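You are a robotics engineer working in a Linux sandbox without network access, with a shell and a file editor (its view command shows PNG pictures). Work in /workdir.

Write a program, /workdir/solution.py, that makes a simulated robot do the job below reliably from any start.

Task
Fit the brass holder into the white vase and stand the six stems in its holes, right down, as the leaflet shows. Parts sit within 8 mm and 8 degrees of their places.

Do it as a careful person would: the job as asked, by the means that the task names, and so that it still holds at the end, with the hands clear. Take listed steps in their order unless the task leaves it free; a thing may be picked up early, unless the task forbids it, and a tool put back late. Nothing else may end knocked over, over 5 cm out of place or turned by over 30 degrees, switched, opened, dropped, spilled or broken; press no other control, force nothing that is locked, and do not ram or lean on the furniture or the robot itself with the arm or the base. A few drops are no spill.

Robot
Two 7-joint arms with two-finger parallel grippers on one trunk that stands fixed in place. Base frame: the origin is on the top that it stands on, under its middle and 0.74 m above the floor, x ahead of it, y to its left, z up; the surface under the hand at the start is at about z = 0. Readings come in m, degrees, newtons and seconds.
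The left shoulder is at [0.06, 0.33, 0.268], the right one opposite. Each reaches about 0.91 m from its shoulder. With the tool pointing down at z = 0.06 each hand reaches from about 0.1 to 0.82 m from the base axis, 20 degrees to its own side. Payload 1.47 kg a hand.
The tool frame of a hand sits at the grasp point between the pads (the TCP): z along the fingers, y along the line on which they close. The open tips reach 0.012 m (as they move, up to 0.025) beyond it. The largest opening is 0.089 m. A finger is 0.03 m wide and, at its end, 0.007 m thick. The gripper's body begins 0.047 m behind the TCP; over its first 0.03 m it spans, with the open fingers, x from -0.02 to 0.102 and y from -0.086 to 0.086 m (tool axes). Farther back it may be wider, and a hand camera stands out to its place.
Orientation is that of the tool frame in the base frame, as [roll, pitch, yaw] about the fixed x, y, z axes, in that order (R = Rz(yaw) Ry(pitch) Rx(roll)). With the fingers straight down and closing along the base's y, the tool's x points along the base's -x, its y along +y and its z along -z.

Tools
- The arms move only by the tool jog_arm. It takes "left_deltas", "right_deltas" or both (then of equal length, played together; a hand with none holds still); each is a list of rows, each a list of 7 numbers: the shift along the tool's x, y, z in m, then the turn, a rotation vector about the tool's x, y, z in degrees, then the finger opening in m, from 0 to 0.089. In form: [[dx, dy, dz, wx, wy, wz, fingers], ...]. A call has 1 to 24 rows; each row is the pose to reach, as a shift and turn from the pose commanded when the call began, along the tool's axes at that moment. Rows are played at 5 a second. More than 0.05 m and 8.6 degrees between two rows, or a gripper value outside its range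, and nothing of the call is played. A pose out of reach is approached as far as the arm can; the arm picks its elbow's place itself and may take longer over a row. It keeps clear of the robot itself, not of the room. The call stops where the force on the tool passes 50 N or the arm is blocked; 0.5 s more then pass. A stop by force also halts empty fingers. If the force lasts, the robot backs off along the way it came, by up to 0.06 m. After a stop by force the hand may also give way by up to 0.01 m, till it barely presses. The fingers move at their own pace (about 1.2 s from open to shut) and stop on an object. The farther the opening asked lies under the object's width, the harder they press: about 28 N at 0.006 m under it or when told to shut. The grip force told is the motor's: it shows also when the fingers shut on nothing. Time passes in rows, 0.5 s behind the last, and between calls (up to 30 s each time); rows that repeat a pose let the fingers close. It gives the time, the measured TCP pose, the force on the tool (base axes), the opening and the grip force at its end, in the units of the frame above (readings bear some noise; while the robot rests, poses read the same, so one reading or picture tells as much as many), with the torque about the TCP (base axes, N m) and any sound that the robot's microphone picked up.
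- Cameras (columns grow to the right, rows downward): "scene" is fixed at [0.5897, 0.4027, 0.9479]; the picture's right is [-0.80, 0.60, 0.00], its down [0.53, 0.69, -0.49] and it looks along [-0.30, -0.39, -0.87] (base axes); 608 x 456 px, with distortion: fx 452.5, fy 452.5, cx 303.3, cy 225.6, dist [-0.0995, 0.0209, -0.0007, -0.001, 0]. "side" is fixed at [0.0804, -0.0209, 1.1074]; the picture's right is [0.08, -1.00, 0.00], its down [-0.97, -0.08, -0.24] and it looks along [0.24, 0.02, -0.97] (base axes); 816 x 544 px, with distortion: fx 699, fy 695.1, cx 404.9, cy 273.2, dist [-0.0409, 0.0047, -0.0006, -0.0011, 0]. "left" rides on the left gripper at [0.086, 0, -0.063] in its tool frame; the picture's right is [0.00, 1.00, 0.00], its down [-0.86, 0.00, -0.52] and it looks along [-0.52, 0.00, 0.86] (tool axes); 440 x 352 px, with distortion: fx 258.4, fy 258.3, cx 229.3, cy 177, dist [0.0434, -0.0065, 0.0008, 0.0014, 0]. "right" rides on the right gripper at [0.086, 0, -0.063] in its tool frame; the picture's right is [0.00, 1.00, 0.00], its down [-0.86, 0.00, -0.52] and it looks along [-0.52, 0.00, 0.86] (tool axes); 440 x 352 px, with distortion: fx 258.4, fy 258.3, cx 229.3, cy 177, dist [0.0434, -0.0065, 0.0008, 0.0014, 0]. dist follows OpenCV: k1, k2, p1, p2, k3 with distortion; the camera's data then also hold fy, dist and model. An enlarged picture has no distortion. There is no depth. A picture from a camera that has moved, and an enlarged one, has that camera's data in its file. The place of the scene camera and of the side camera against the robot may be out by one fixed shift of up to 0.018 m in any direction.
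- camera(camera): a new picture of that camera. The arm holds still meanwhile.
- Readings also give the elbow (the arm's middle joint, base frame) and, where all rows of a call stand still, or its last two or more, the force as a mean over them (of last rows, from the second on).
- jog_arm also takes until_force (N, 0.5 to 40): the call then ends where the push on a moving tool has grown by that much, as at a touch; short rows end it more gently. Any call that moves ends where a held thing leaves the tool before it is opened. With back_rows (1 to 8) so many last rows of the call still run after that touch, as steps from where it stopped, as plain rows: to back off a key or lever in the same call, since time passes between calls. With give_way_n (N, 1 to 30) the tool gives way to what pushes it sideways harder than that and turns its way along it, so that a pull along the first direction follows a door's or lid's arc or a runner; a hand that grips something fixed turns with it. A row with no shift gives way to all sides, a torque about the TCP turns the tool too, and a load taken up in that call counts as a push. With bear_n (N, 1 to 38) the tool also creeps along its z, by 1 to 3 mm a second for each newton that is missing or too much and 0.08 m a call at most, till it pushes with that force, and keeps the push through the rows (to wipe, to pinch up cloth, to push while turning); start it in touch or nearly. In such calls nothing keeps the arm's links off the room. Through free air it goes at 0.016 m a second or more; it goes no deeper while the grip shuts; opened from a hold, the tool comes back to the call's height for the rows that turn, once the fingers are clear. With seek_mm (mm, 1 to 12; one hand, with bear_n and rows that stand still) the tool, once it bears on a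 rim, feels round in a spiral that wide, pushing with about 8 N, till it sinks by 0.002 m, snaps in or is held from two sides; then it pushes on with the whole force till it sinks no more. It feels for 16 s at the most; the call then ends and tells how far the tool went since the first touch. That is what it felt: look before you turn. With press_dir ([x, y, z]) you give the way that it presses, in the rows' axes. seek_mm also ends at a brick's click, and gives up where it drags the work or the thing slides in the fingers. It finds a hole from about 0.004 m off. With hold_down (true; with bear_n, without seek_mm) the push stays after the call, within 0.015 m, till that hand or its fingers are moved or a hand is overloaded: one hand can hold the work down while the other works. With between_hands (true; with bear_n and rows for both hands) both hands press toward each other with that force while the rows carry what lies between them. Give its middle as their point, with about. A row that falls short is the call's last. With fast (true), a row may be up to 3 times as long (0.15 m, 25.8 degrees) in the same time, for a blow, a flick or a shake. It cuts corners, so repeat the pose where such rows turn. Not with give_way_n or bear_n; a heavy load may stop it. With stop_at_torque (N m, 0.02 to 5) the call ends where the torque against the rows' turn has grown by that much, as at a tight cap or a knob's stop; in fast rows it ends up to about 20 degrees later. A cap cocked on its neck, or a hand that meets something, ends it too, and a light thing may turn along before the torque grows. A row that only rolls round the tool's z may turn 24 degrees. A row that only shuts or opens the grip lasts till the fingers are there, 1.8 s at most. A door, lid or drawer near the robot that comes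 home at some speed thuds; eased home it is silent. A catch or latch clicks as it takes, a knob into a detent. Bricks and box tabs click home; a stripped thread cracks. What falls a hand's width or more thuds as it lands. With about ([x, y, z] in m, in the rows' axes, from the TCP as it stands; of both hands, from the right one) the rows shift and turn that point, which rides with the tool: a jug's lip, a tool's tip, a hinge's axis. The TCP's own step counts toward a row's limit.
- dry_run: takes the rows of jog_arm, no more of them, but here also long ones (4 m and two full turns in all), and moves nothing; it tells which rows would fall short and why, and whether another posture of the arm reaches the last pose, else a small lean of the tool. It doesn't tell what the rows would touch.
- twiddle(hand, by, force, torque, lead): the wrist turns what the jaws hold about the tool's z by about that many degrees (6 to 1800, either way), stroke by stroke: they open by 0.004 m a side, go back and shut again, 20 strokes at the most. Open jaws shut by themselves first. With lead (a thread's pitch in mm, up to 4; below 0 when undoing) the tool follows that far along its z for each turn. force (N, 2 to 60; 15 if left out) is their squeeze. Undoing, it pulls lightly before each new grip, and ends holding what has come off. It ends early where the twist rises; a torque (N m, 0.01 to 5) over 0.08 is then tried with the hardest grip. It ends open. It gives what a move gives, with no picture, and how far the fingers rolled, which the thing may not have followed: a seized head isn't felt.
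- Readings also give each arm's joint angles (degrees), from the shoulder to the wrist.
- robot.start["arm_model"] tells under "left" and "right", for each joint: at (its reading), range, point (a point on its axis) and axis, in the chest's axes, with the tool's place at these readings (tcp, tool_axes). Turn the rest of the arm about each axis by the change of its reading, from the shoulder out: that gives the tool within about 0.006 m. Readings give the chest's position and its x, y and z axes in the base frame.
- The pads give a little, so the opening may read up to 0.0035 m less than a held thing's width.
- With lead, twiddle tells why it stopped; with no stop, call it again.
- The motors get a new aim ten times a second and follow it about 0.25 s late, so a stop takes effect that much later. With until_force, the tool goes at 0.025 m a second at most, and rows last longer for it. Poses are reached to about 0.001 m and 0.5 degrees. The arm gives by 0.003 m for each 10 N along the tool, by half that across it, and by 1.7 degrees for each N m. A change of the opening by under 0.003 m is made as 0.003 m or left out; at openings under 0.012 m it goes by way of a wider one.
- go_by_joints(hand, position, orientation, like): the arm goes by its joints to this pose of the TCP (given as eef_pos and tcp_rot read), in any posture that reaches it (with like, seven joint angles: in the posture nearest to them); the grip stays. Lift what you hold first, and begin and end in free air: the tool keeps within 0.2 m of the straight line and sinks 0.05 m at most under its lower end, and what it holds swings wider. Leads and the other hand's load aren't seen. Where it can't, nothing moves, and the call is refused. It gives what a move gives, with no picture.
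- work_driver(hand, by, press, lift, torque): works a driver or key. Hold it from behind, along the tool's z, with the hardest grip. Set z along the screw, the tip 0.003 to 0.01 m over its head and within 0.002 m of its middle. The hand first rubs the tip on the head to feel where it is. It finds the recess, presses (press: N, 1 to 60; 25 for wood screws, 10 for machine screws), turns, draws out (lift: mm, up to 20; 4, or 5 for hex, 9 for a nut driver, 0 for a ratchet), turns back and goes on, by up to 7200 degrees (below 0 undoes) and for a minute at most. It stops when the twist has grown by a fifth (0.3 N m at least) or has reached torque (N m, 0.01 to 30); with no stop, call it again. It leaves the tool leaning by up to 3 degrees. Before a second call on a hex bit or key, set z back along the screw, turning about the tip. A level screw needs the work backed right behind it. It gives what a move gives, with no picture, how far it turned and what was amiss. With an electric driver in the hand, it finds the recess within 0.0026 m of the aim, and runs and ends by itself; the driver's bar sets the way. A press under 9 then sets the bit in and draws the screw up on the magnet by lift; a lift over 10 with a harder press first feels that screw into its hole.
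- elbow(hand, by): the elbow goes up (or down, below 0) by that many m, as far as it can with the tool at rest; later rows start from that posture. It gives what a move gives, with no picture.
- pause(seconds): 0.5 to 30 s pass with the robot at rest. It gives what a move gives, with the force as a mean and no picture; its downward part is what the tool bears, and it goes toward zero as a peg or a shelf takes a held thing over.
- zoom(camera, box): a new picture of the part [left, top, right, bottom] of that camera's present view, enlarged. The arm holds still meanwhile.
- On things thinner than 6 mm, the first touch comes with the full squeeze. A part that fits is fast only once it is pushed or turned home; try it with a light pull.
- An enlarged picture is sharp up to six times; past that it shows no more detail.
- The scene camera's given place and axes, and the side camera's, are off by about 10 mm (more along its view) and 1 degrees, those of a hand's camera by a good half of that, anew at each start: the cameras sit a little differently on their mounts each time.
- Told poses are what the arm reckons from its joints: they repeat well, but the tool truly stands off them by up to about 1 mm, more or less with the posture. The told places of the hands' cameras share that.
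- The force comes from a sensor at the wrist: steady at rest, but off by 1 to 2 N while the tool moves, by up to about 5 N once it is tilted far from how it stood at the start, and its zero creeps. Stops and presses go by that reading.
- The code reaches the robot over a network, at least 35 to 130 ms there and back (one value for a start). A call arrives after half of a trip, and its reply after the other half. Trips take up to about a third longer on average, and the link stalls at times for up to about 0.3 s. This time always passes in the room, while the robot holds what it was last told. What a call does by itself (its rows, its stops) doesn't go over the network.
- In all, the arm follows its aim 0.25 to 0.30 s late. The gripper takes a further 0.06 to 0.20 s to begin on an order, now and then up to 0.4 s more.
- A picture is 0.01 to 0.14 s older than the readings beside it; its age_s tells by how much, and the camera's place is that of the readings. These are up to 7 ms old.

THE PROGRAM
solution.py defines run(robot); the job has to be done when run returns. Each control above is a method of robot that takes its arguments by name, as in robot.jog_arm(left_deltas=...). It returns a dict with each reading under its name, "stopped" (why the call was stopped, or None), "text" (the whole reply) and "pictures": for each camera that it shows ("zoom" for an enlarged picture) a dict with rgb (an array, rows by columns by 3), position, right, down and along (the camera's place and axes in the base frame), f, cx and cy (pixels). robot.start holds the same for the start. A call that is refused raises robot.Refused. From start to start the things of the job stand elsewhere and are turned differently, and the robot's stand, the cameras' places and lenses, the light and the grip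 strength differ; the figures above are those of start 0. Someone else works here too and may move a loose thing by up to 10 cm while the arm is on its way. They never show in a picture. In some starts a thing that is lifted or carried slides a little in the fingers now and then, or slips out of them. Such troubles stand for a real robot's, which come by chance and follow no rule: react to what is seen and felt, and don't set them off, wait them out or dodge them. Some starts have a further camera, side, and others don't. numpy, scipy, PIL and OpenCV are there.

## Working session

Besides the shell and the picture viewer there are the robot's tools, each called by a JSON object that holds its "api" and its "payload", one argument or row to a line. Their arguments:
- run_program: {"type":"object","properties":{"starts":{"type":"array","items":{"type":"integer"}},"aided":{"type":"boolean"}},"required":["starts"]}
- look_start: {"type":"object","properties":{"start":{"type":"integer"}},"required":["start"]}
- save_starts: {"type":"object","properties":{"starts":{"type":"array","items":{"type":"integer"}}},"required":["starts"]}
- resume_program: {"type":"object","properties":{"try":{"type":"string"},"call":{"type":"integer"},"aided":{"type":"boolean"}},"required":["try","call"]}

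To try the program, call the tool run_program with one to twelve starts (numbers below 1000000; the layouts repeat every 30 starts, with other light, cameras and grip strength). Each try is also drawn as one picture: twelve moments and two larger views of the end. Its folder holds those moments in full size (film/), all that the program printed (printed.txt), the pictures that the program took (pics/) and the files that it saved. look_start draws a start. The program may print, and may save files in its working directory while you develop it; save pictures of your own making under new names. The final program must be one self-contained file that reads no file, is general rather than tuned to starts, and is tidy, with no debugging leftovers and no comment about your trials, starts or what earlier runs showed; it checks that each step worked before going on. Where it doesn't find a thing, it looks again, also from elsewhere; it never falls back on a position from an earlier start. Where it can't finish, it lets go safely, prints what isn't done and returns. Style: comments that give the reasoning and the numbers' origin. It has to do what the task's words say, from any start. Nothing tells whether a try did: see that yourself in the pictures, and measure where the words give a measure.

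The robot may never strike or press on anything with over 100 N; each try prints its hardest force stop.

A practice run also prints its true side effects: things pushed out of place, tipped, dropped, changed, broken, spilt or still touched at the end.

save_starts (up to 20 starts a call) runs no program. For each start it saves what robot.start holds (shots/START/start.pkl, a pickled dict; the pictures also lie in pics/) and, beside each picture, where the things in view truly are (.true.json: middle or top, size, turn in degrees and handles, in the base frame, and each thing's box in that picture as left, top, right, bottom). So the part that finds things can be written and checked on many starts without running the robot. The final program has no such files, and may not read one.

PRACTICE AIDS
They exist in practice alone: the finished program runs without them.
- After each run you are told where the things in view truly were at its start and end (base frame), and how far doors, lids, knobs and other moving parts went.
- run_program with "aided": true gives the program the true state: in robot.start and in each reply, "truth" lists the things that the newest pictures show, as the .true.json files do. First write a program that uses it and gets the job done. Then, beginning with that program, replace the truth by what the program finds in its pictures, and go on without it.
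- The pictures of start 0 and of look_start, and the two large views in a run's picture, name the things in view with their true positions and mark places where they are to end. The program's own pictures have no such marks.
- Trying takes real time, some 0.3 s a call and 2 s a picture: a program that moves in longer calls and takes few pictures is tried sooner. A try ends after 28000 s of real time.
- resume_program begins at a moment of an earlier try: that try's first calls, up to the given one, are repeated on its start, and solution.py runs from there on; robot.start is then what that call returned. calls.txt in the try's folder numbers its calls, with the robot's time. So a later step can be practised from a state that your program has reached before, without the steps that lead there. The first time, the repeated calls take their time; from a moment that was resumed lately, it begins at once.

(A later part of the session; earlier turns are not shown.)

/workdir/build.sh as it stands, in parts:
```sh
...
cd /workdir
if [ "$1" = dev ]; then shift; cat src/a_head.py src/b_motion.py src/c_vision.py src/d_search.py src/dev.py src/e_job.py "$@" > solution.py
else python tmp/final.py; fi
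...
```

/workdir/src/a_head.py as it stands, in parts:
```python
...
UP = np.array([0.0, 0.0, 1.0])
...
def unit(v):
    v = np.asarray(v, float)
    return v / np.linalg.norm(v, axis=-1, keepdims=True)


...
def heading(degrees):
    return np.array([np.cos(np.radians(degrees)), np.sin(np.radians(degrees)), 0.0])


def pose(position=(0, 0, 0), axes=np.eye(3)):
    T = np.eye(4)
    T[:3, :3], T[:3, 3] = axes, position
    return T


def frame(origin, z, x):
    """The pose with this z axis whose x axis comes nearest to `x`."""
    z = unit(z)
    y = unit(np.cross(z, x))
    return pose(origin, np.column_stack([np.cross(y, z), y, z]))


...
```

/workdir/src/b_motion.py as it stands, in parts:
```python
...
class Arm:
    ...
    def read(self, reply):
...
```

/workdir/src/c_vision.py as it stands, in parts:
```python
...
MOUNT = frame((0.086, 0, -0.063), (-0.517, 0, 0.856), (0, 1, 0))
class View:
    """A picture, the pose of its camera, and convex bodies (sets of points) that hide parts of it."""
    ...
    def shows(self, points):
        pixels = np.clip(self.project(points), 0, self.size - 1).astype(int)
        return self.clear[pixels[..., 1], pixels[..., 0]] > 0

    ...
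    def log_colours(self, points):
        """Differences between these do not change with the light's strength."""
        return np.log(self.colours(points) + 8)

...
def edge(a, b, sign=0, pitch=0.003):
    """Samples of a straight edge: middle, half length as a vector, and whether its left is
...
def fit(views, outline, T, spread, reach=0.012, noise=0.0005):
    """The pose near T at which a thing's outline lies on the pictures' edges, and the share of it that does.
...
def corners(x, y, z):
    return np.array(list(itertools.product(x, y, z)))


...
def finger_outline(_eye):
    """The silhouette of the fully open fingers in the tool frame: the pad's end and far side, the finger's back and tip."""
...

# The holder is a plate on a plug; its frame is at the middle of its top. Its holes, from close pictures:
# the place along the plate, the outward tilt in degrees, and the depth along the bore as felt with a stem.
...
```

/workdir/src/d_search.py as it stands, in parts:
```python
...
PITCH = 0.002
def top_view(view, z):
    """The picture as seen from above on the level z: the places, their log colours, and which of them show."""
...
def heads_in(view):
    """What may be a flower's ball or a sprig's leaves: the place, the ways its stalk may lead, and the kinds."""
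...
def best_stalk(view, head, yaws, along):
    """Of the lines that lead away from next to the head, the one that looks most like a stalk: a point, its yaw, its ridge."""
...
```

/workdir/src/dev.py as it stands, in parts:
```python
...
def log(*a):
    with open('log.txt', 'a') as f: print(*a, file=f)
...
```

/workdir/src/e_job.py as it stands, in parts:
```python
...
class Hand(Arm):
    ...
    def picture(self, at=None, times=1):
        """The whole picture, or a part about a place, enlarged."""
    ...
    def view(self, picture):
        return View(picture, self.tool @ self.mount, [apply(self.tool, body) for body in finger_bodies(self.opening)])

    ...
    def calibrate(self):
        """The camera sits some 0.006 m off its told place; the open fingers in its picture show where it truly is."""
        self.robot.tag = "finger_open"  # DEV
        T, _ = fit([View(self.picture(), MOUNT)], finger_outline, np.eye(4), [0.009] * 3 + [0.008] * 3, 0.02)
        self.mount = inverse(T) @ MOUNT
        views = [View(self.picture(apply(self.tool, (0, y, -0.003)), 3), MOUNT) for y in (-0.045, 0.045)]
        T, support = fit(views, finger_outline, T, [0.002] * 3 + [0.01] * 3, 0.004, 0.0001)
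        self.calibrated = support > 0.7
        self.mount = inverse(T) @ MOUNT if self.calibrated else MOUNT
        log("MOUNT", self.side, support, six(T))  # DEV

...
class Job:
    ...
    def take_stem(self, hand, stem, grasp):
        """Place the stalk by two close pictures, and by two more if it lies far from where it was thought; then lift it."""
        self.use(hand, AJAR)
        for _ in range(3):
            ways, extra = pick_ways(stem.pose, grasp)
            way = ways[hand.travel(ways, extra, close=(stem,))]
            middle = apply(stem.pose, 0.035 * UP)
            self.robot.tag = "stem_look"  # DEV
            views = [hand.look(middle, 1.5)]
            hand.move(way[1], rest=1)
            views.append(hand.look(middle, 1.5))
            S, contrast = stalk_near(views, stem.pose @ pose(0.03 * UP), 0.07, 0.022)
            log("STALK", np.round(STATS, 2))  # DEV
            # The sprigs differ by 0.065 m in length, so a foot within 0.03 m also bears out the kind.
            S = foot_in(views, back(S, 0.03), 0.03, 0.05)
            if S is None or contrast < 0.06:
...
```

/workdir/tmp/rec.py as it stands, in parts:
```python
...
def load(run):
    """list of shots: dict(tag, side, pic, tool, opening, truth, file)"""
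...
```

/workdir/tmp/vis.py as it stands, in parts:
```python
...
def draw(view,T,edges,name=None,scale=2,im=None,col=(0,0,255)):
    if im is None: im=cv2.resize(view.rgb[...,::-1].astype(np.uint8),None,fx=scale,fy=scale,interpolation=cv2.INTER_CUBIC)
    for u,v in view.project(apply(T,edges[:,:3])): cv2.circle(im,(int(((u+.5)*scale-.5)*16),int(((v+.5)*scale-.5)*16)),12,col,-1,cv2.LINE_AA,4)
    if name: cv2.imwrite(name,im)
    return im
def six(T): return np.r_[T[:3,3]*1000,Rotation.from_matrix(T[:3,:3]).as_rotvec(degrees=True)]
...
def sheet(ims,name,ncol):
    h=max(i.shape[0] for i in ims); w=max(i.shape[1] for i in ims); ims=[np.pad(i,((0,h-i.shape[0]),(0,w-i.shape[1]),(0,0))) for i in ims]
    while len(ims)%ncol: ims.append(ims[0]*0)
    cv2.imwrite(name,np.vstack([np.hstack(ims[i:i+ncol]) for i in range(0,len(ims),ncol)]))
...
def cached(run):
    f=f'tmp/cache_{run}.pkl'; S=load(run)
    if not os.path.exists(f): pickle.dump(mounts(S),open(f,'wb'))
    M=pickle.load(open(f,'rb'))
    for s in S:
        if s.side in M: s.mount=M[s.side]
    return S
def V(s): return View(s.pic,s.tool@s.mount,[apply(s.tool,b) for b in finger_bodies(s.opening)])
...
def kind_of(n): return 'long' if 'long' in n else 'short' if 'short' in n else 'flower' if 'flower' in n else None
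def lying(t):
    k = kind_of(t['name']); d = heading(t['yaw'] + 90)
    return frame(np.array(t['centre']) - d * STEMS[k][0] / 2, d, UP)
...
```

```bash
cd /workdir && grep -E "^(SURVEY|PLAN|TROUBLE|MOUNT)" runs/031_start199/log.txt | sed 's/array//g' | cut -c1-420 | head -14; echo; for s in 195 193; do echo == $s; grep -B14 -A1 "^TROUBLE" runs/031_start$s/log.txt | cut -c1-230; done; cat tmp/vis.py
```

```text
MOUNT left 1.0 [-5.9 -3.2  3.2  0.4 -0.2  0.6]
MOUNT right 1.0 [-8.2 -1.5  3.1  0.2 -0.8  0.1]
SURVEY [ 353.1 -607.7   50.3    3.7   -5.5  134.3] [ 316.4 -196.9   85.     0.     0.   167.1] [('long', ([ 227.8, -336.2,   36. ])), ('short', ([ 214.5, -417.1,   36. ])), ('flower', ([194.7,  -1.7,  36. ])), ('long', ([173.4, 139.1,  36. ])), ('short', ([183.7,  60.2,  36. ]))]
SURVEY [ 353.1 -607.8   51.5    3.3   -8.3  134.1] [ 316.  -196.    85.     0.     0.   166.9] [('long', ([ 230.5, -332.2,   36. ])), ('short', ([ 214. , -418.6,   36. ])), ('flower', ([194.9,  -0.7,  36. ])), ('long', ([173.4, 139.1,  36. ])), ('short', ([183.7,  60.2,  36. ]))]
SURVEY [ 352.6 -609.1   55.3    6.    -8.3  134.2] [ 315.7 -196.3   85.     0.     0.   166.9] [('long', ([ 230.5, -332.2,   36. ])), ('short', ([ 214.2, -419.1,   36. ])), ('flower', ([194.9,  -0.7,  36. ])), ('short', ([183.7,  60.2,  36. ])), ('long', ([173.4, 139.1,  36. ]))]
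SURVEY [ 352.6 -609.1   55.3    6.    -8.3  134.2] [ 315.7 -196.3   85.     0.     0.   166.9] [('short', ([ 212.4, -420.2,   36. ])), ('long', ([ 230.5, -332.2,   36. ])), ('flower', ([194.9,  -0.7,  36. ])), ('short', ([183.7,  60.2,  36. ])), ('long', ([173.4, 139.1,  36. ]))]
PLAN long [(np.float64(7.5), 'left', 3, 40), (np.float64(8.4), 'right', 2, 40)]
PLAN long [(np.float64(7.5), 'left', 3, 40)]
PLAN flower [(np.float64(6.8), 'right', 4, 40)]
PLAN short [(np.float64(7.4), 'right', 0, 40), (np.float64(7.0), 'right', 5, 40)]
PLAN short [(np.float64(7.3), 'right', 0, 40)]
TROUBLE the last look shows that hole 2 has no flower stem
SURVEY [ 319.2 -194.6   98.3    0.8   -2.5  166.7] None [('flower', ([ 311.9, -175.1,   36. ]))]
PLAN flower []

== 195
left jog t 101.2 [0.3518 0.3158 0.1254] err [-0.4 -0.4  0.2] f [-1.2, -0.4, -0.4] m [0.04, -0.12, -0.03] op 0.0181 None
STALK [0.15]
STEM long [0.17] [17.1 -0.7  0.3  0.1  1.   0. ] z 0.0531 pitch 1.04 [0.2201 0.2708 0.0531] [0.9963 0.0841 0.0181]
left travel choice 1 cost 2.76 of 107
left swing t 102.4 [ -78.   45.   88.  125.  -26.   96. -143.] dq [ 1.  0. -0. -0. -0.  0.  0.] None
left jog t 103.8 [0.3582 0.2475 0.1445] err [ 0.2  0.2 -0.3] f [-1.0, -0.4, -0.5] m [0.04, -0.09, -0.03] op 0.0181 None
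STALK [0.16]
STEM long [0.17] [ 0.3  0.1  0.   0.1 -0.   0. ] z 0.0534 pitch 1.04 [0.2201 0.2707 0.0534] [0.9962 0.0855 0.0181]
left jog t 105.1 [0.3148 0.2784 0.114 ] err [-0.4 -0.5 -0.3] f [-1.7, -0.1, -0.8] m [0.01, -0.14, 0.0] op 0.0181 None
left jog t 105.9 [0.3148 0.2791 0.0891] err [-0.4  0.2 -0.2] f [-0.9, -0.2, -0.2] m [0.02, -0.1, -0.01] op 0.0181 None
left jog t 107.9 [0.3152 0.2792 0.0643] err [-0.   0.3 -0. ] f [-1.0, -0.8, -0.1] m [0.09, -0.13, -0.06] op 0.0181 None
left jog t 109.3 [0.3155 0.2769 0.0675] err [ 0.3 -2.   3.2] f [-1.5, -4.2, 7.8] m [-0.1, 0.0, 0.0] op 0.0 None
left jog t 110.9 [0.3156 0.2769 0.0677] err [ 0.4 -2.   3.4] f [-0.8, -0.5, -0.4] m [0.05, -0.08, -0.04] op 0.0188 None
left jog t 112.1 [0.3152 0.2789 0.1445] err [-0.   0.   0.2] f [-0.7, -0.8, -0.7] m [0.08, -0.04, -0.07] op 0.0188 None
TROUBLE the left fingers closed to 0.0000 m, not to 0.0044 m
left jog t 113.9 [0.3153 0.279  0.1446] err [0.1 0.1 0.3] f [-0.6, -0.8, -0.6] m [0.09, -0.03, -0.08] op 0.0888 None
== 193
left jog t 223.6 [0.3069 0.1073 0.0946] err [-0.2  0.   0.2] f [0.2, 0.5, -1.6] m [-0.1, 0.19, 0.05] op 0.0179 None
left jog t 224.3 [0.3076 0.1068 0.0687] err [ 0.5 -0.5 -0.7] f [0.5, 0.4, -1.4] m [-0.08, 0.21, 0.04] op 0.0179 None
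left jog t 226.3 [0.3071 0.1068 0.0438] err [ 0.  -0.5 -0.6] f [0.4, 0.4, -1.5] m [-0.08, 0.19, 0.04] op 0.0179 None
left jog t 227.7 [0.3071 0.1069 0.0438] err [ 0.  -0.4 -0.6] f [0.2, 0.8, -1.1] m [-0.08, 0.2, 0.0] op 0.0043 None
left jog t 229.2 [0.307  0.1068 0.1343] err [-0.1 -0.5 -0.1] f [0.3, 0.3, -1.4] m [-0.07, 0.19, 0.04] op 0.0043 None
INHAND [0.17] [0. 0. 0. 0. 0. 0.]
FOOT [-0.0007  0.8466]
left travel choice 1 cost 4.61 of 14
left swing t 231.7 [  34.   -5.   31.  124.  -39.   72. -139.] dq [-1. -0.  1. -0. -0.  0. -0.] None
left swing t 232.9 [  34.   -1.   38.  136.  -57.   52. -120.] dq [ 2.  0. -2. -0.  0.  0. -0.] None
left swing t 234.4 [ 52.   7.  33. 127. -89.  45. -99.] dq [-1.  0.  1. -0. -0. -0.  0.] None
SIDE -90
HOLE 0.92 [ 0.2 -0.3 -0.7 -0.  -0.   0.4]
left jog t 235.3 [ 0.2293 -0.2112  0.2048] err [-33.3  34.2  14.3] f [0.0, -0.3, 1.5] m [0.15, 0.16, 0.02] op 0.0043 None
TROUBLE the left hand was stopped: it fell short
left travel choice 0 cost 1.56 of 31
import sys,pickle,glob,os,time; sys.path.insert(0,'tmp')
exec(open('src/a_head.py').read()); exec(open('src/c_vision.py').read()); np.set_printoptions(suppress=True,precision=2,linewidth=200)
from rec import *
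def draw(view,T,edges,name=None,scale=2,im=None,col=(0,0,255)):
    if im is None: im=cv2.resize(view.rgb[...,::-1].astype(np.uint8),None,fx=scale,fy=scale,interpolation=cv2.INTER_CUBIC)
    for u,v in view.project(apply(T,edges[:,:3])): cv2.circle(im,(int(((u+.5)*scale-.5)*16),int(((v+.5)*scale-.5)*16)),12,col,-1,cv2.LINE_AA,4)
    if name: cv2.imwrite(name,im)
    return im
def six(T): return np.r_[T[:3,3]*1000,Rotation.from_matrix(T[:3,:3]).as_rotvec(degrees=True)]
def matches(view,T,E,reach=0.0012):
    """indices of samples, and measured points (world) on their edges"""
    idx=np.flatnonzero(view.shows(apply(T,E[:,:3]))); off=np.linspace(-reach*2,reach*2,161)
    h,J=contrasts(view,T,E[idx],off); h=h[:,40:121]; off=off[40:121]; k=h.argmax(1); r=np.arange(len(k)); ok=(k>0)&(k<80)&(h.max(1)>12); k=k.clip(1,79)
    d=off[k]+(off[1]-off[0])*(h[r,k+1]-h[r,k-1])/np.maximum(2*(2*h[r,k]-h[r,k+1]-h[r,k-1]),1e-6)
    return idx[ok],apply(T,E[idx,:3]+J[:,:3]*d[:,None])[ok],d[ok]
def sheet(ims,name,ncol):
    h=max(i.shape[0] for i in ims); w=max(i.shape[1] for i in ims); ims=[np.pad(i,((0,h-i.shape[0]),(0,w-i.shape[1]),(0,0))) for i in ims]
    while len(ims)%ncol: ims.append(ims[0]*0)
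    cv2.imwrite(name,np.vstack([np.hstack(ims[i:i+ncol]) for i in range(0,len(ims),ncol)]))
def mounts(S):
    M={}
    for side in ('left','right'):
        v=[View(s.pic,MOUNT) for s in S if s.side==side and s.tag=='start']
        T,q=fit(v,finger_outline,np.eye(4),[0.006]*3+[0.008]*3,0.02)
        v=[View(s.pic,MOUNT) for s in S if s.side==side and s.tag=='finger_open' and 'zoom' in s.file][:2]
        T2,q2=fit(v,finger_outline,T,[0.002]*3+[0.01]*3,0.004,0.0001)
        M[side]=inverse(T2)@MOUNT
        if VERB: print(side,six(inverse(MOUNT)@inverse(T)@MOUNT),round(q,2),six(inverse(MOUNT)@M[side]),round(q2,2))
    return M
VERB=True
def true_holder(t):
    return frame(np.array(t['centre'])+(0,0,0.023),UP,heading(t['yaw']))
def true_vase(t):
    return frame([*t['centre'][:2],0.085],UP,heading(t['yaw']))
exec(open('src/d_search.py').read().replace('def matches','def matches')); import functools
RUNS=sorted(os.path.basename(r) for r in glob.glob('runs/01[01]_*'))
def cached(run):
    f=f'tmp/cache_{run}.pkl'; S=load(run)
    if not os.path.exists(f): pickle.dump(mounts(S),open(f,'wb'))
    M=pickle.load(open(f,'rb'))
    for s in S:
        if s.side in M: s.mount=M[s.side]
    return S
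def V(s): return View(s.pic,s.tool@s.mount,[apply(s.tool,b) for b in finger_bodies(s.opening)])
def first(S,n):
    for s in S:
        if s.thing(n): return s.thing(n)
def off(T,U):
    U=min([U,U@spun(UP,180)],key=lambda U:angle_between(T,U)); return six(inverse(U)@T)
VERB=False
DEBUG=False
def kind_of(n): return 'long' if 'long' in n else 'short' if 'short' in n else 'flower' if 'flower' in n else None
def lying(t):
    k = kind_of(t['name']); d = heading(t['yaw'] + 90)
    return frame(np.array(t['centre']) - d * STEMS[k][0] / 2, d, UP)
def all_stems(S):
    o={}
    for s in S:
        if s.tag in('survey','start'):
            for t in s.truth:
                if kind_of(t['name']): o[tuple(np.round(t['centre'],2))]=(kind_of(t['name']),lying(t))
    return list(o.values())
STATS=[]
```

```bash
cd /workdir && export OMP_NUM_THREADS=1 OPENBLAS_NUM_THREADS=1 && cat > tmp/t50.py <<'E'
exec(open('tmp/vis.py').read())
S=cached('031_start199'); sv=[s for s in S if s.tag=='survey' and s.side=='left'][:8]
head=np.array([0.27,0.221,0.036])+heading(8)*0.0905
ims=[]
for s in sv:
    v=V(s); print(s.n,v.eye.round(2),v.shows(head))
    for h,yaws,kinds in heads_in(v):
        if np.linalg.norm(h-head)<0.03:
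            along = np.arange(0.05, 0.222, 0.003); near=along<0.135
            _, yaw, _ = best_stalk(v, h, yaws, along[near]); h2,yaw,st=best_stalk(v,h,yaw+np.arange(-4,4.1,.25),along)
            line = lambda first, last: h2 + np.outer(np.arange(first, last, PITCH), heading(yaw))
            c=np.median(v.log_colours(line(0.05,0.135)),0)
            print('   ',kinds,h,yaw,st[near].mean().round(2),(c[1]-c[0]).round(3),v.shows(line(-0.01,0.2)).all())
    ims.append(v.rgb[...,::-1].astype(np.uint8))
sheet(ims[:6],'tmp/o.png',3)
E
python tmp/t50.py; python - <<'E'
import pickle
c=pickle.load(open('/workdir/runs/031_start193/record.pkl','rb'))
for x in c:
    if x['name']=='jog_arm' and abs(x['reply']['t']-235.3)<0.06: print(x['n'],x['reply']['text'][:900])
E
```

```text
9 [0.35 0.1  0.43] True
    ('flower',) [0.36 0.23 0.04] 188.25 1.0 -0.059 True
11 [0.35 0.3  0.43] True
    ('flower',) [0.36 0.23 0.04] 187.0 1.0 -0.059 True
21 [0.43 0.19 0.45] True
    ('flower',) [0.36 0.23 0.04] 188.5 1.0 -0.063 True
23 [0.43 0.39 0.45] True
    ('flower',) [0.36 0.24 0.04] 188.75 1.0 -0.066 True
36 [0.29 0.01 0.47] True
    ('flower',) [0.36 0.23 0.04] 187.75 1.0 -0.062 True
38 [0.29 0.21 0.47] True
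    ('flower',) [0.36 0.23 0.04] 187.25 1.0 -0.067 True
53 [0.44 0.02 0.43] True
    ('flower',) [0.36 0.23 0.04] 188.5 1.0 -0.063 True
55 [0.45 0.22 0.43] True
    ('flower',) [0.36 0.23 0.04] 187.5 1.0 -0.063 False
188 t: 235.3
left_eef_pos: [0.2293, -0.2112, 0.2048]
left_tcp_rot: [135.3, 40.5, 91.2]
left_contact_force: [0.0, -0.3, 1.5]
left_moment: [0.15, 0.16, 0.02]
left_opening: 0.0043
left_grip_force: 25.8
left_joint angles: [51.8, 8.5, 33.0, 126.5, -90.3, 45.0, -98.5]
left_elbow: [0.091, 0.2441, 0.551]
left hand out of reach, approached as far as the arm can: row 1 (row 1: the arm would meet the other arm; short by 0.022 m and 0.0 degrees)
right_eef_pos: [0.3057, -0.5758, 0.3563]
right_tcp_rot: [-180.0, 0.0, 33.8]
right_contact_force: [0.2, -0.1, -0.6]
right_moment: [0.03, 0.05, 0.0]
right_opening: 0.0179
right_grip_force: 0.0
right_joint angles: [-44.1, -25.0, -0.7, 120.0, -0.3, 85.0, -78.5]
right_elbow: [0.0049, -0.277, 0.5561]
left joints allow a turn about the tool's z of: [0.0, -100.0]
chest position: [0.0, 0.0001, 0.268]
chest axes: [[1.0, 0.0, 0.0], [0.0, 1.0, 0.0], [0.0, 0.0, 1.0]]
```

View /workdir/tmp/o.png

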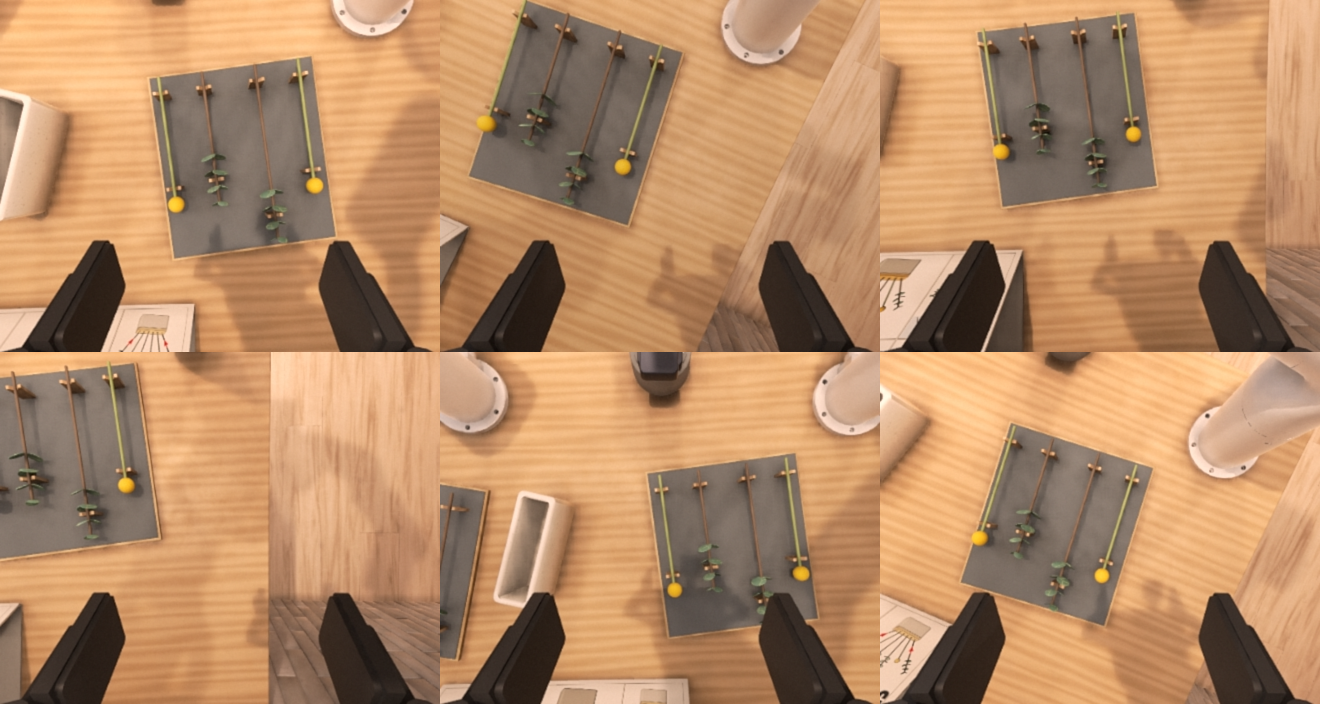

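```bash
cd /workdir && export OMP_NUM_THREADS=1 OPENBLAS_NUM_THREADS=1 && nproc && ls -d runs/*/record.pkl | wc -l && cat > tmp/t51.py <<'E'
exec(open('tmp/vis.py').read())
from multiprocessing import Pool
def one(run):
    try: S=cached(run)
    except Exception as e: return []
    out=[]
    for side in ('left','right'):
        sv=[s for s in S if s.tag=='survey' and s.side==side and 'zoom' not in s.file][:3]
        if not sv: continue
        fing=[];wood=[];fl=[];lf=[];sp=[];ball=[]
        for s in sv:
            v=V(s); L=np.log(v.rgb+8)
            m=cv2.erode((v.clear==0).astype(np.uint8),np.ones((15,15),np.uint8))>0; m[:4]=0;m[:,:4]=0;m[:,-4:]=0
            f=v.rgb[m]; f=f[f.mean(1)<90]; fing.append(f.mean(0))
            pl,col,sh=top_view(v,0); ok=sh&(pl[...,0]>0.12)&(pl[...,0]<0.52)&(pl[...,1]>-0.7)&(pl[...,1]<0.45)&(col[...,0]-col[...,2]>0.3)
            wood.append(np.median(col[ok],0))
            along = np.arange(0.05, 0.222, 0.003); near=along<0.135
            for h,yaws,kinds in heads_in(v):
                if h[0]>0.55: continue
                _, yaw, _ = best_stalk(v, h, yaws, along[near]); h2,yaw,st=best_stalk(v,h,yaw+np.arange(-4,4.1,.25),along)
                if abs((yaw%360)-180)>25: continue
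                line = lambda first, last: h2 + np.outer(np.arange(first, last, PITCH), heading(yaw))
                c=np.median(v.log_colours(line(0.05,0.135)),0)
                if kinds[0]=='flower' and st[near].mean()>0.85: fl.append(c); ball.append(v.log_colours(line(-0.004,0.005)).mean(0))
                elif kinds[0]!='flower' and st[near].mean()>0.45:
                    sp.append(c); g=np.concatenate([v.log_colours(line(-0.04,0.04)+d*np.cross(UP,heading(yaw))) for d in (-.008,-.005,.005,.008)])
                    k=np.argsort(-(g[:,1]-g[:,[0,2]].max(1)))[:15]; lf.append(g[k].mean(0))
        md=lambda a: np.median(a,0) if len(a) else np.full(3,np.nan)
        out.append((run,side,md(fing),md(wood),md(fl),md(ball),md(sp),md(lf)))
    return out
runs=sorted({os.path.basename(os.path.dirname(r)).split('_')[1]:os.path.basename(os.path.dirname(r)) for r in sorted(glob.glob('runs/0[123]*/record.pkl')) if int(r[5:8])>=15 and int(r[5:8]) not in (23,24,25,26)}.values())
with Pool(os.cpu_count()) as p: R=[x for o in p.map(one,runs) for x in o]
pickle.dump(R,open('tmp/cast.pkl','wb')); print(len(R))
E
timeout 560 python tmp/t51.py; cat > tmp/t52.py <<'E'
import pickle,numpy as np
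np.set_printoptions(suppress=True,precision=3,linewidth=200)
R=pickle.load(open('tmp/cast.pkl','rb')); A=np.array([r[2:] for r in R]); fing=A[:,0].copy(); A[:,0]=np.log(A[:,0]+8)
print('finger rgb',fing.min(0),np.median(fing,0),fing.max(0))
C=np.stack([A[...,1]-A[...,0],A[...,1]-A[...,2]],-1)
for i,n in enumerate('fing wood flower ball sprig leaf'.split()):
    print(n,'g-r',np.nanpercentile(C[:,i,0],[0,5,50,95,100]),'g-b',np.nanpercentile(C[:,i,1],[0,5,50,95,100]))
    for j,m in ((0,'fing'),(1,'wood')):
        if i>j:
            o=[]
            for c in (0,1):
                ok=~np.isnan(C[:,i,c]+C[:,j,c]); k=np.polyfit(C[ok,j,c],C[ok,i,c],1); o+=[k[0],C[ok,i,c].std(),(C[ok,i,c]-np.polyval(k,C[ok,j,c])).std()]
            print('     by',m,np.array(o))
for k in np.argsort(C[:,0,0])[:5]: print(R[k][:2],C[k,:,0],C[k,:,1])
E
python tmp/t52.py
```

```text
1
150
190
finger rgb [30.785 28.14  24.589] [45.234 41.666 37.354] [58.242 57.22  56.927]
fing g-r [-0.219 -0.128 -0.068 -0.011  0.029] g-b [-0.02   0.017  0.081  0.144  0.172]
wood g-r [-0.273 -0.209 -0.145 -0.111 -0.087] g-b [0.216 0.224 0.277 0.339 0.398]
     by fing [0.539 0.031 0.023 0.592 0.035 0.026]
flower g-r [-0.06   0.019  0.069  0.113  0.141] g-b [0.215 0.241 0.314 0.379 0.426]
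     by fing [0.675 0.03  0.017 0.772 0.04  0.025]
     by wood [0.767 0.03  0.019 0.887 0.04  0.025]
ball g-r [-0.258 -0.183 -0.11  -0.057 -0.007] g-b [0.906 0.975 1.25  1.442 1.539]
     by fing [0.604 0.038 0.03  0.19  0.137 0.137]
     by wood [1.044 0.038 0.02  1.351 0.137 0.129]
sprig g-r [-0.194 -0.166 -0.105 -0.018  0.052] g-b [-0.007  0.064  0.13   0.19   0.227]
     by fing [0.842 0.042 0.028 0.466 0.04  0.035]
     by wood [0.98  0.042 0.03  0.864 0.04  0.027]
leaf g-r [0.106 0.141 0.194 0.243 0.263] g-b [0.089 0.138 0.199 0.252 0.336]
     by fing [0.345 0.029 0.026 0.563 0.035 0.027]
     by wood [0.498 0.029 0.025 0.78  0.035 0.023]
('031_start199', 'left') [-0.219 -0.273 -0.06  -0.258    nan    nan] [0.165 0.364 0.393 1.345   nan   nan]
('019_start130', 'right') [-0.163 -0.206  0.007 -0.188 -0.176  0.175] [0.114 0.268 0.296 1.421 0.099 0.206]
('019_start127', 'left') [-0.16  -0.21  -0.008 -0.198 -0.165  0.138] [0.15  0.335 0.357 1.481 0.161 0.249]
('020_start141', 'right') [-0.155 -0.176  0.013 -0.119 -0.185  0.159] [0.134 0.271 0.356 0.977 0.164 0.211]
('021_start145', 'right') [-0.149 -0.199    nan    nan -0.136  0.134] [0.162 0.318   nan   nan 0.132 0.198]
```

```bash
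cd /workdir && export OMP_NUM_THREADS=1 OPENBLAS_NUM_THREADS=1 && ls shots | wc -l && ls shots | tr '\n' ' ' && cat > tmp/t53.py <<'E'
exec(open('tmp/vis.py').read())
S=cached('031_start195'); sv=[s for s in S if s.tag=='stem_look']
print([(s.n,s.side) for s in sv])
d=heading(4); T=frame(np.array([0.345,0.276,0.036])-d*0.1345,d,UP); W=frame((0.2201,0.2707,0.0534),(0.9962,0.0855,0.0181),UP)
ims=[]
for s in [s for s in sv if s.side=='left'][:4]:
    v=V(s); E=edge((0,0,0),(0,0,0.1),pitch=0.012); im=draw(v,T,E,scale=1.2); draw(v,W,E,im=im,scale=1.2,col=(255,0,0)); ims.append(im)
sheet(ims,'tmp/o.png',2)
E
python tmp/t53.py
```

```text
30
0 1 10 11 12 13 14 15 16 17 18 19 2 20 21 22 23 24 25 26 27 28 29 3 4 5 6 7 8 9 [(58, 'right'), (60, 'right'), (83, 'left'), (85, 'left'), (87, 'left'), (89, 'left'), (121, 'left'), (123, 'left'), (144, 'left'), (146, 'left'), (171, 'right'), (173, 'right'), (195, 'right'), (197, 'right'), (219, 'left'), (221, 'left')]
```

View /workdir/tmp/o.png

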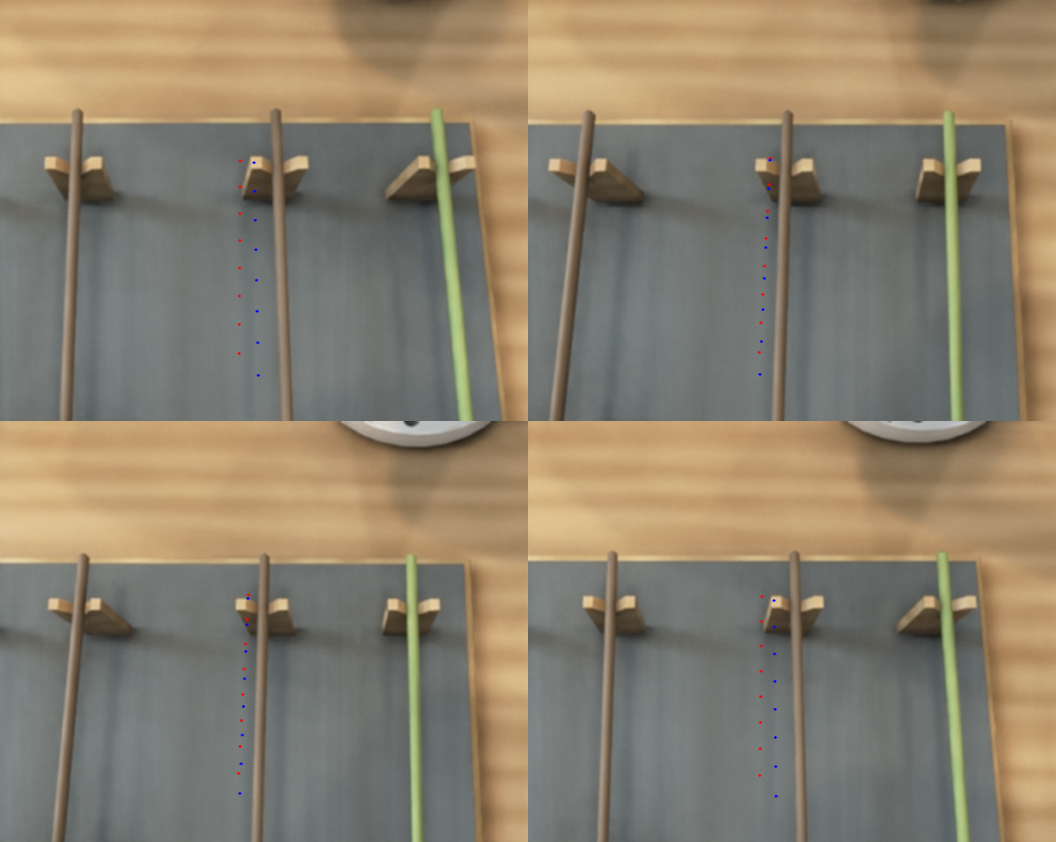

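```bash
cd /workdir && export OMP_NUM_THREADS=1 OPENBLAS_NUM_THREADS=1 && grep -E "^(MOUNT|STEM|DEPTH)" runs/031_start195/log.txt | cut -c1-120; echo; cat runs/0[123]*/log.txt | grep "^MOUNT" | tr -d '[]' | awk '$3<0.9' | sort | uniq -c | head; cat runs/02[0-9]*/log.txt runs/031*/log.txt | grep "^MOUNT" | tr -d '[]' | sort -u | awk '{print $4,$5,$6,$7,$8,$9}' | python -c "
import sys,numpy as np
A=np.loadtxt(sys.stdin); print(len(A),A.min(0),A.max(0),A.std(0).round(2),A.mean(0).round(2))"
cat > tmp/t54.py <<'E'
exec(open('tmp/vis.py').read())
S=load('031_start195'); sv=[s for s in S if s.side=='left' and s.tag=='finger_open']
ims=[]
for k in (0,3):
  if k>=len(sv): break
  v=View(sv[k].pic,MOUNT); T,q=fit([v],finger_outline,np.eye(4),[0.009]*3+[0.008]*3,0.02); print(six(T),q)
  vs=[View(s.pic,MOUNT) for s in sv[k+1:k+3]]; T2,q=fit(vs,finger_outline,T,[0.002]*3+[0.01]*3,0.004,0.0001); print(six(T2),q)
  ims+=[draw(v,T,finger_outline(0),scale=1)]+[draw(w,T2,finger_outline(0),scale=1) for w in vs]
sheet(ims,'tmp/o.png',3)
E
python tmp/t54.py
```

```text
MOUNT left 0.6282051282051282 [-19.4  -5.6  -5.4   0.1  -2.   -2.2]
MOUNT right 1.0 [-0.4 -1.7 -7.3  0.1 -0.3 -0.3]
MOUNT left 0.21176470588235294 [  8.1  13.6 -12.2   0.9  -0.2  -0.5]
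MOUNT left 0.3185840707964602 [5.6 7.2 1.6 0.8 2.1 1.3]
STEM long [0.2] [ 0.5  0.3  0.8  0.2 -0.4  0. ] z 0.0365 pitch -0.4 [ 0.2111 -0.2629  0.0365] [ 0.975  -0.2223 -0.007 ]
DEPTH 3 [ 0.1 -0.5 -0.1]
STEM long [0.17] [17.1 -0.7  0.3  0.1  1.   0. ] z 0.0531 pitch 1.04 [0.2201 0.2708 0.0531] [0.9963 0.0841 0.0181]
STEM long [0.17] [ 0.3  0.1  0.   0.1 -0.   0. ] z 0.0534 pitch 1.04 [0.2201 0.2707 0.0534] [0.9962 0.0855 0.0181]
MOUNT left 1.0 [  5.9   5.9 -20.6   0.7  -1.   -0.3]
STEM long [0.19] [-0.2 -0.2  0.4  0.4 -0.2 -0. ] z 0.0358 pitch -0.19 [0.2081 0.2663 0.0358] [ 0.9974  0.0721 -0.0034]
DEPTH 2 [ 0.4 -0.1 -0.5]
STEM flower [0.23] [-0.3  0.7  1.2  1.1 -0.5  0. ] z 0.0357 pitch -0.53 [0.2048 0.3313 0.0357] [ 0.9974  0.0718 -0.0093]
DEPTH 1 [-1.1 -0.2  0.3]
STEM flower [0.25] [ 1.1  0.1  2.4 -0.3 -0.5 -0. ] z 0.0371 pitch -0.47 [0.2222 0.1209 0.0371] [ 0.9972  0.0738 -0.0082]
DEPTH 4 [-0.1 -0.   1.2]
STEM short [0.22] [ 0.6  1.8 -0.5 -0.1  0.   0. ] z 0.0366 pitch 0.0 [ 0.1916 -0.3455  0.0366] [ 0.9748 -0.2229  0.0001]
DEPTH 5 [ 0.3  0.  -0.5]
STEM short [0.19] [ 0.3 -0.1  2.4  0.5 -0.8  0. ] z 0.0363 pitch -0.82 [0.2168 0.1865 0.0363] [ 0.9971  0.0749 -0.0143]
DEPTH 0 [ 0.5 -0.9 -0.5]

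      1 MOUNT left 0.21176470588235294   8.1  13.6 -12.2   0.9  -0.2  -0.5
      1 MOUNT left 0.3185840707964602 5.6 7.2 1.6 0.8 2.1 1.3
      1 MOUNT left 0.4915254237288136  6.1  6.7  1.8 -0.3  0.7  1.8
      1 MOUNT left 0.6282051282051282 -19.4  -5.6  -5.4   0.1  -2.   -2.2
149 [-19.4  -8.  -20.6  -1.   -2.   -2.2] [ 9.8 13.6 11.8  0.9  2.1  1.3] [4.73 3.73 6.01 0.36 0.44 0.43] [-0.12 -0.03 -1.15 -0.01 -0.19  0.05]
[-19.71  -5.37  -6.08   0.06  -0.03   0.  ] 0.5921052631578947
[-19.38  -5.64  -5.4    0.08  -2.01  -2.24] 0.6282051282051282
[  7.12  13.33 -11.59  -0.01  -0.01  -0.04] 0.24096385542168675
[  8.05  13.64 -12.19   0.87  -0.19  -0.55] 0.21176470588235294
```

View /workdir/tmp/o.png

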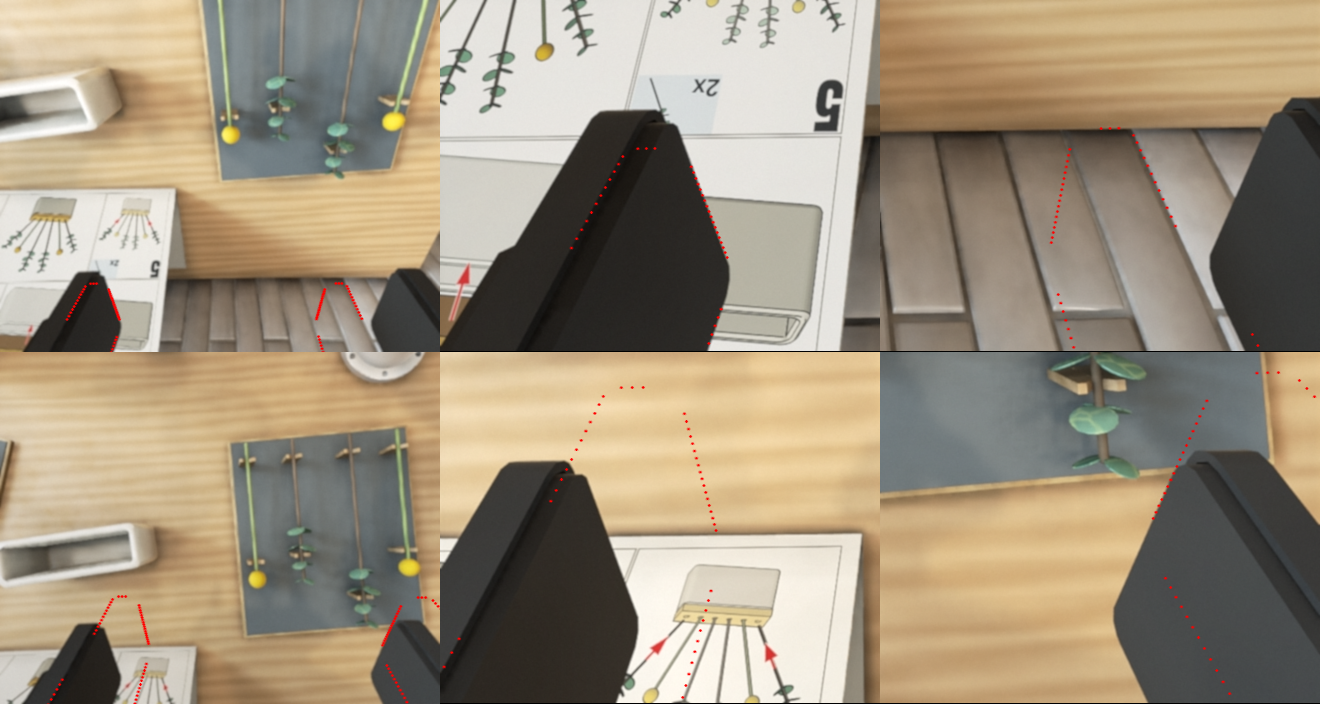

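```bash
cd /workdir && export OMP_NUM_THREADS=1 OPENBLAS_NUM_THREADS=1 && cp -r src src_bak4 && cat > tmp/t55.py <<'E'
exec(open('tmp/vis.py').read())
runs=sorted({os.path.basename(os.path.dirname(r)).split('_')[1]:os.path.basename(os.path.dirname(r)) for r in sorted(glob.glob('runs/0[123]*/record.pkl')) if int(r[5:8])>=15 and int(r[5:8]) not in (23,24,25,26)}.values())
rng=np.random.default_rng(1); res=[]; t0=time.time()
def coarse(v,base):
    """where are the outline's inner sides darkest against the outer"""
    E=finger_outline(0); across=unit(np.cross(E[:,3:6],E[:,:3]-MOUNT[:3,3]))*0.002
    g=corners(*[np.arange(-0.027,0.028,0.003)]*3)
    P=E[::3,:3]+g[:,None]+base
    d=(v.log_colours(P-across[::3])-v.log_colours(P+across[::3])).mean(-1)
    sc=(np.clip(d,-0.4,0.4)*v.shows(P)).mean(1)
    return g[sc.argmax()]+base,sc.max()
for run in runs[::1]:
    S=load(run)
    for side in ('left','right'):
        sv=[s for s in S if s.side==side and s.tag=='finger_open']
        v=View(sv[0].pic,MOUNT); g,sc=coarse(v,np.zeros(3))
        T,q=fit([v],finger_outline,pose(g),[0.003]*3+[0.008]*3,0.006)
        vs=[View(s.pic,MOUNT) for s in sv[1:3]]; T2,q2=fit(vs,finger_outline,T,[0.002]*3+[0.01]*3,0.004,0.0001)
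        old=[l for l in open(f'runs/{run}/log.txt') if l.startswith('MOUNT '+side)][-1]; o=np.array(old.split('[')[1].strip(']\n').split(),float)
        res.append(np.r_[sc,q,q2,g*1000-o[:3],six(T2)-o])
        if q2<0.9 or np.abs(six(T2)-o).max()>0.4: print(run,side,res[-1])
res=np.array(res); print(len(res),time.time()-t0); print(res.min(0)); print(res.max(0)); print(res.std(0))
E
timeout 570 python tmp/t55.py
```

```text
190 29.899794101715088
[ 0.18  0.92  0.96 -3.4  -2.3  -1.4  -0.16 -0.17 -0.07 -0.21 -0.05 -0.09]
[0.4  1.   1.   2.9  2.8  6.4  0.05 0.05 0.05 0.06 0.07 0.05]
[0.04 0.01 0.01 1.2  0.92 1.1  0.03 0.03 0.03 0.03 0.03 0.03]
```

```bash
cd /workdir && export OMP_NUM_THREADS=1 OPENBLAS_NUM_THREADS=1 && python - <<'E'
import re
p='src/c_vision.py'; s=open(p).read()
old='''# The holder is a plate on a plug;'''
new='''def fingers_in(view):
    """Roughly how far the open fingers stand off their told place: where their outline is darkest inside, brightest outside."""
    edges = finger_outline(None)[::3]
    across = 0.002 * unit(np.cross(edges[:, 3:6], edges[:, :3] - view.eye))
    shifts = corners(*[np.arange(-0.027, 0.028, 0.003)] * 3)
    points = edges[:, :3] + shifts[:, None]
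    step = (view.log_colours(points - across) - view.log_colours(points + across)).mean(-1)
    return pose(shifts[(np.clip(step, -0.4, 0.4) * view.shows(points)).mean(1).argmax()])


# The holder is a plate on a plug;'''
assert old in s; open(p,'w').write(s.replace(old,new,1))
p='src/e_job.py'; s=open(p).read()
old='''        T, _ = fit([View(self.picture(), MOUNT)], finger_outline, np.eye(4), [0.009] * 3 + [0.008] * 3, 0.02)
'''
new='''        view = View(self.picture(), MOUNT)
        T, _ = fit([view], finger_outline, fingers_in(view), [0.003] * 3 + [0.008] * 3, 0.006)
'''
assert old in s; s=s.replace(old,new,1)
s=s.replace("The camera sits some 0.006 m off its told place;","The camera sits up to 0.02 m off its told place;")
open(p,'w').write(s)
p='tmp/vis.py'; s=open(p).read()
s=s.replace("T,q=fit(v,finger_outline,np.eye(4),[0.006]*3+[0.008]*3,0.02)","T,q=fit(v,finger_outline,fingers_in(v[0]),[0.003]*3+[0.008]*3,0.006)")
open(p,'w').write(s)
E
rm tmp/cache_031_start195.pkl; sed -n 28,42p src/e_job.py; python - <<'E'
import json
t=json.load(open('/workdir/shots/19/pics/000_scene.true.json')) if __import__('os').path.exists('/workdir/shots/19/pics/000_scene.true.json') else None
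print(__import__('glob').glob('/workdir/shots/19/*')+__import__('glob').glob('/workdir/shots/19/pics/*')); print(str(t)[:600])
E
cat > tmp/t56.py <<'E'
exec(open('tmp/vis.py').read())
import json
def truths(n):
    o={}
    for f in glob.glob(f'shots/{n%30}/**/*.true.json',recursive=True):
        t=json.load(open(f)); t=t if isinstance(t,list) else t.get('things',t)
        for x in t:
            if kind_of(x['name']): o[tuple(np.round(x['centre'],2))]=(kind_of(x['name']),lying(x))
    return list(o.values())
RUNS=sorted({os.path.basename(os.path.dirname(r)).split('_')[1]:os.path.basename(os.path.dirname(r)) for r in sorted(glob.glob('runs/0[123]*/record.pkl')) if int(r[5:8])>=15 and int(r[5:8]) not in (23,24,25,26)}.values())
if __name__=='__main__':
    print([len(truths(n)) for n in range(30)]); print([(k,six(T)[:3]) for k,T in truths(199)])
E
python tmp/t56.py
```

```text
        return self.view(self.picture(at, times))

    def calibrate(self):
        """The camera sits up to 0.02 m off its told place; the open fingers in its picture show where it truly is."""
        self.robot.tag = "finger_open"  # DEV
        view = View(self.picture(), MOUNT)
        T, _ = fit([view], finger_outline, fingers_in(view), [0.003] * 3 + [0.008] * 3, 0.006)
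        self.mount = inverse(T) @ MOUNT
        views = [View(self.picture(apply(self.tool, (0, y, -0.003)), 3), MOUNT) for y in (-0.045, 0.045)]
        T, support = fit(views, finger_outline, T, [0.002] * 3 + [0.01] * 3, 0.004, 0.0001)
        self.calibrated = support > 0.7
        self.mount = inverse(T) @ MOUNT if self.calibrated else MOUNT
        log("MOUNT", self.side, support, six(T))  # DEV

    def move(self, goal=None, **options):
['/workdir/shots/19/start.pkl', '/workdir/shots/19/pics', '/workdir/shots/19/pics/000_scene.png', '/workdir/shots/19/pics/000_left.json', '/workdir/shots/19/pics/000_left.png', '/workdir/shots/19/pics/000_side.true.json', '/workdir/shots/19/pics/000_scene.json', '/workdir/shots/19/pics/000_scene.true.json', '/workdir/shots/19/pics/000_right.true.json', '/workdir/shots/19/pics/000_right.png', '/workdir/shots/19/pics/000_left.true.json', '/workdir/shots/19/pics/000_side.json', '/workdir/shots/19/pics/000_right.json', '/workdir/shots/19/pics/000_side.png']
{'time_s': 0.0, 'things': [{'name': 'white vase', 'centre': [0.318, -0.196, 0.043], 'size': [0.168, 0.056, 0.085], 'yaw': 167.0, 'tilt': 0, 'foot_top_z': [0.0, 0.085], 'box': [276, 196, 348, 245]}, {'name': 'brass stem holder', 'centre': [0.356, -0.606, 0.031], 'size': [0.166, 0.052, 0.046], 'yaw': 134.0, 'tilt': 8, 'foot_top_z': [-0.002, 0.063], 'box': [283, 325, 372, 415]}, {'name': 'yellow drumstick flower', 'centre': [0.27, 0.221, 0.036], 'size': [0.024, 0.024, 0.205], 'yaw': -82.0, 'tilt': 90, 'foot_top_z': [0.024, 0.048], 'box': [269, 138, 332, 145]}, {'name': 'long eucalyptus sprig', 'c
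[6, 6, 6, 6, 6, 6, 6, 6, 6, 6, 6, 6, 6, 6, 6, 6, 6, 6, 6, 6, 6, 6, 6, 6, 6, 6, 6, 6, 6, 6]
[('flower', array([168.5 , 206.73,  36.  ])), ('long', array([177.81, 142.28,  36.  ])), ('short', array([187.99,  62.8 ,  36.  ])), ('flower', array([197.5 ,  -1.27,  36.  ])), ('long', array([ 230.16, -335.96,   36.  ])), ('short', array([ 216.26, -420.04,   36.  ]))]
```

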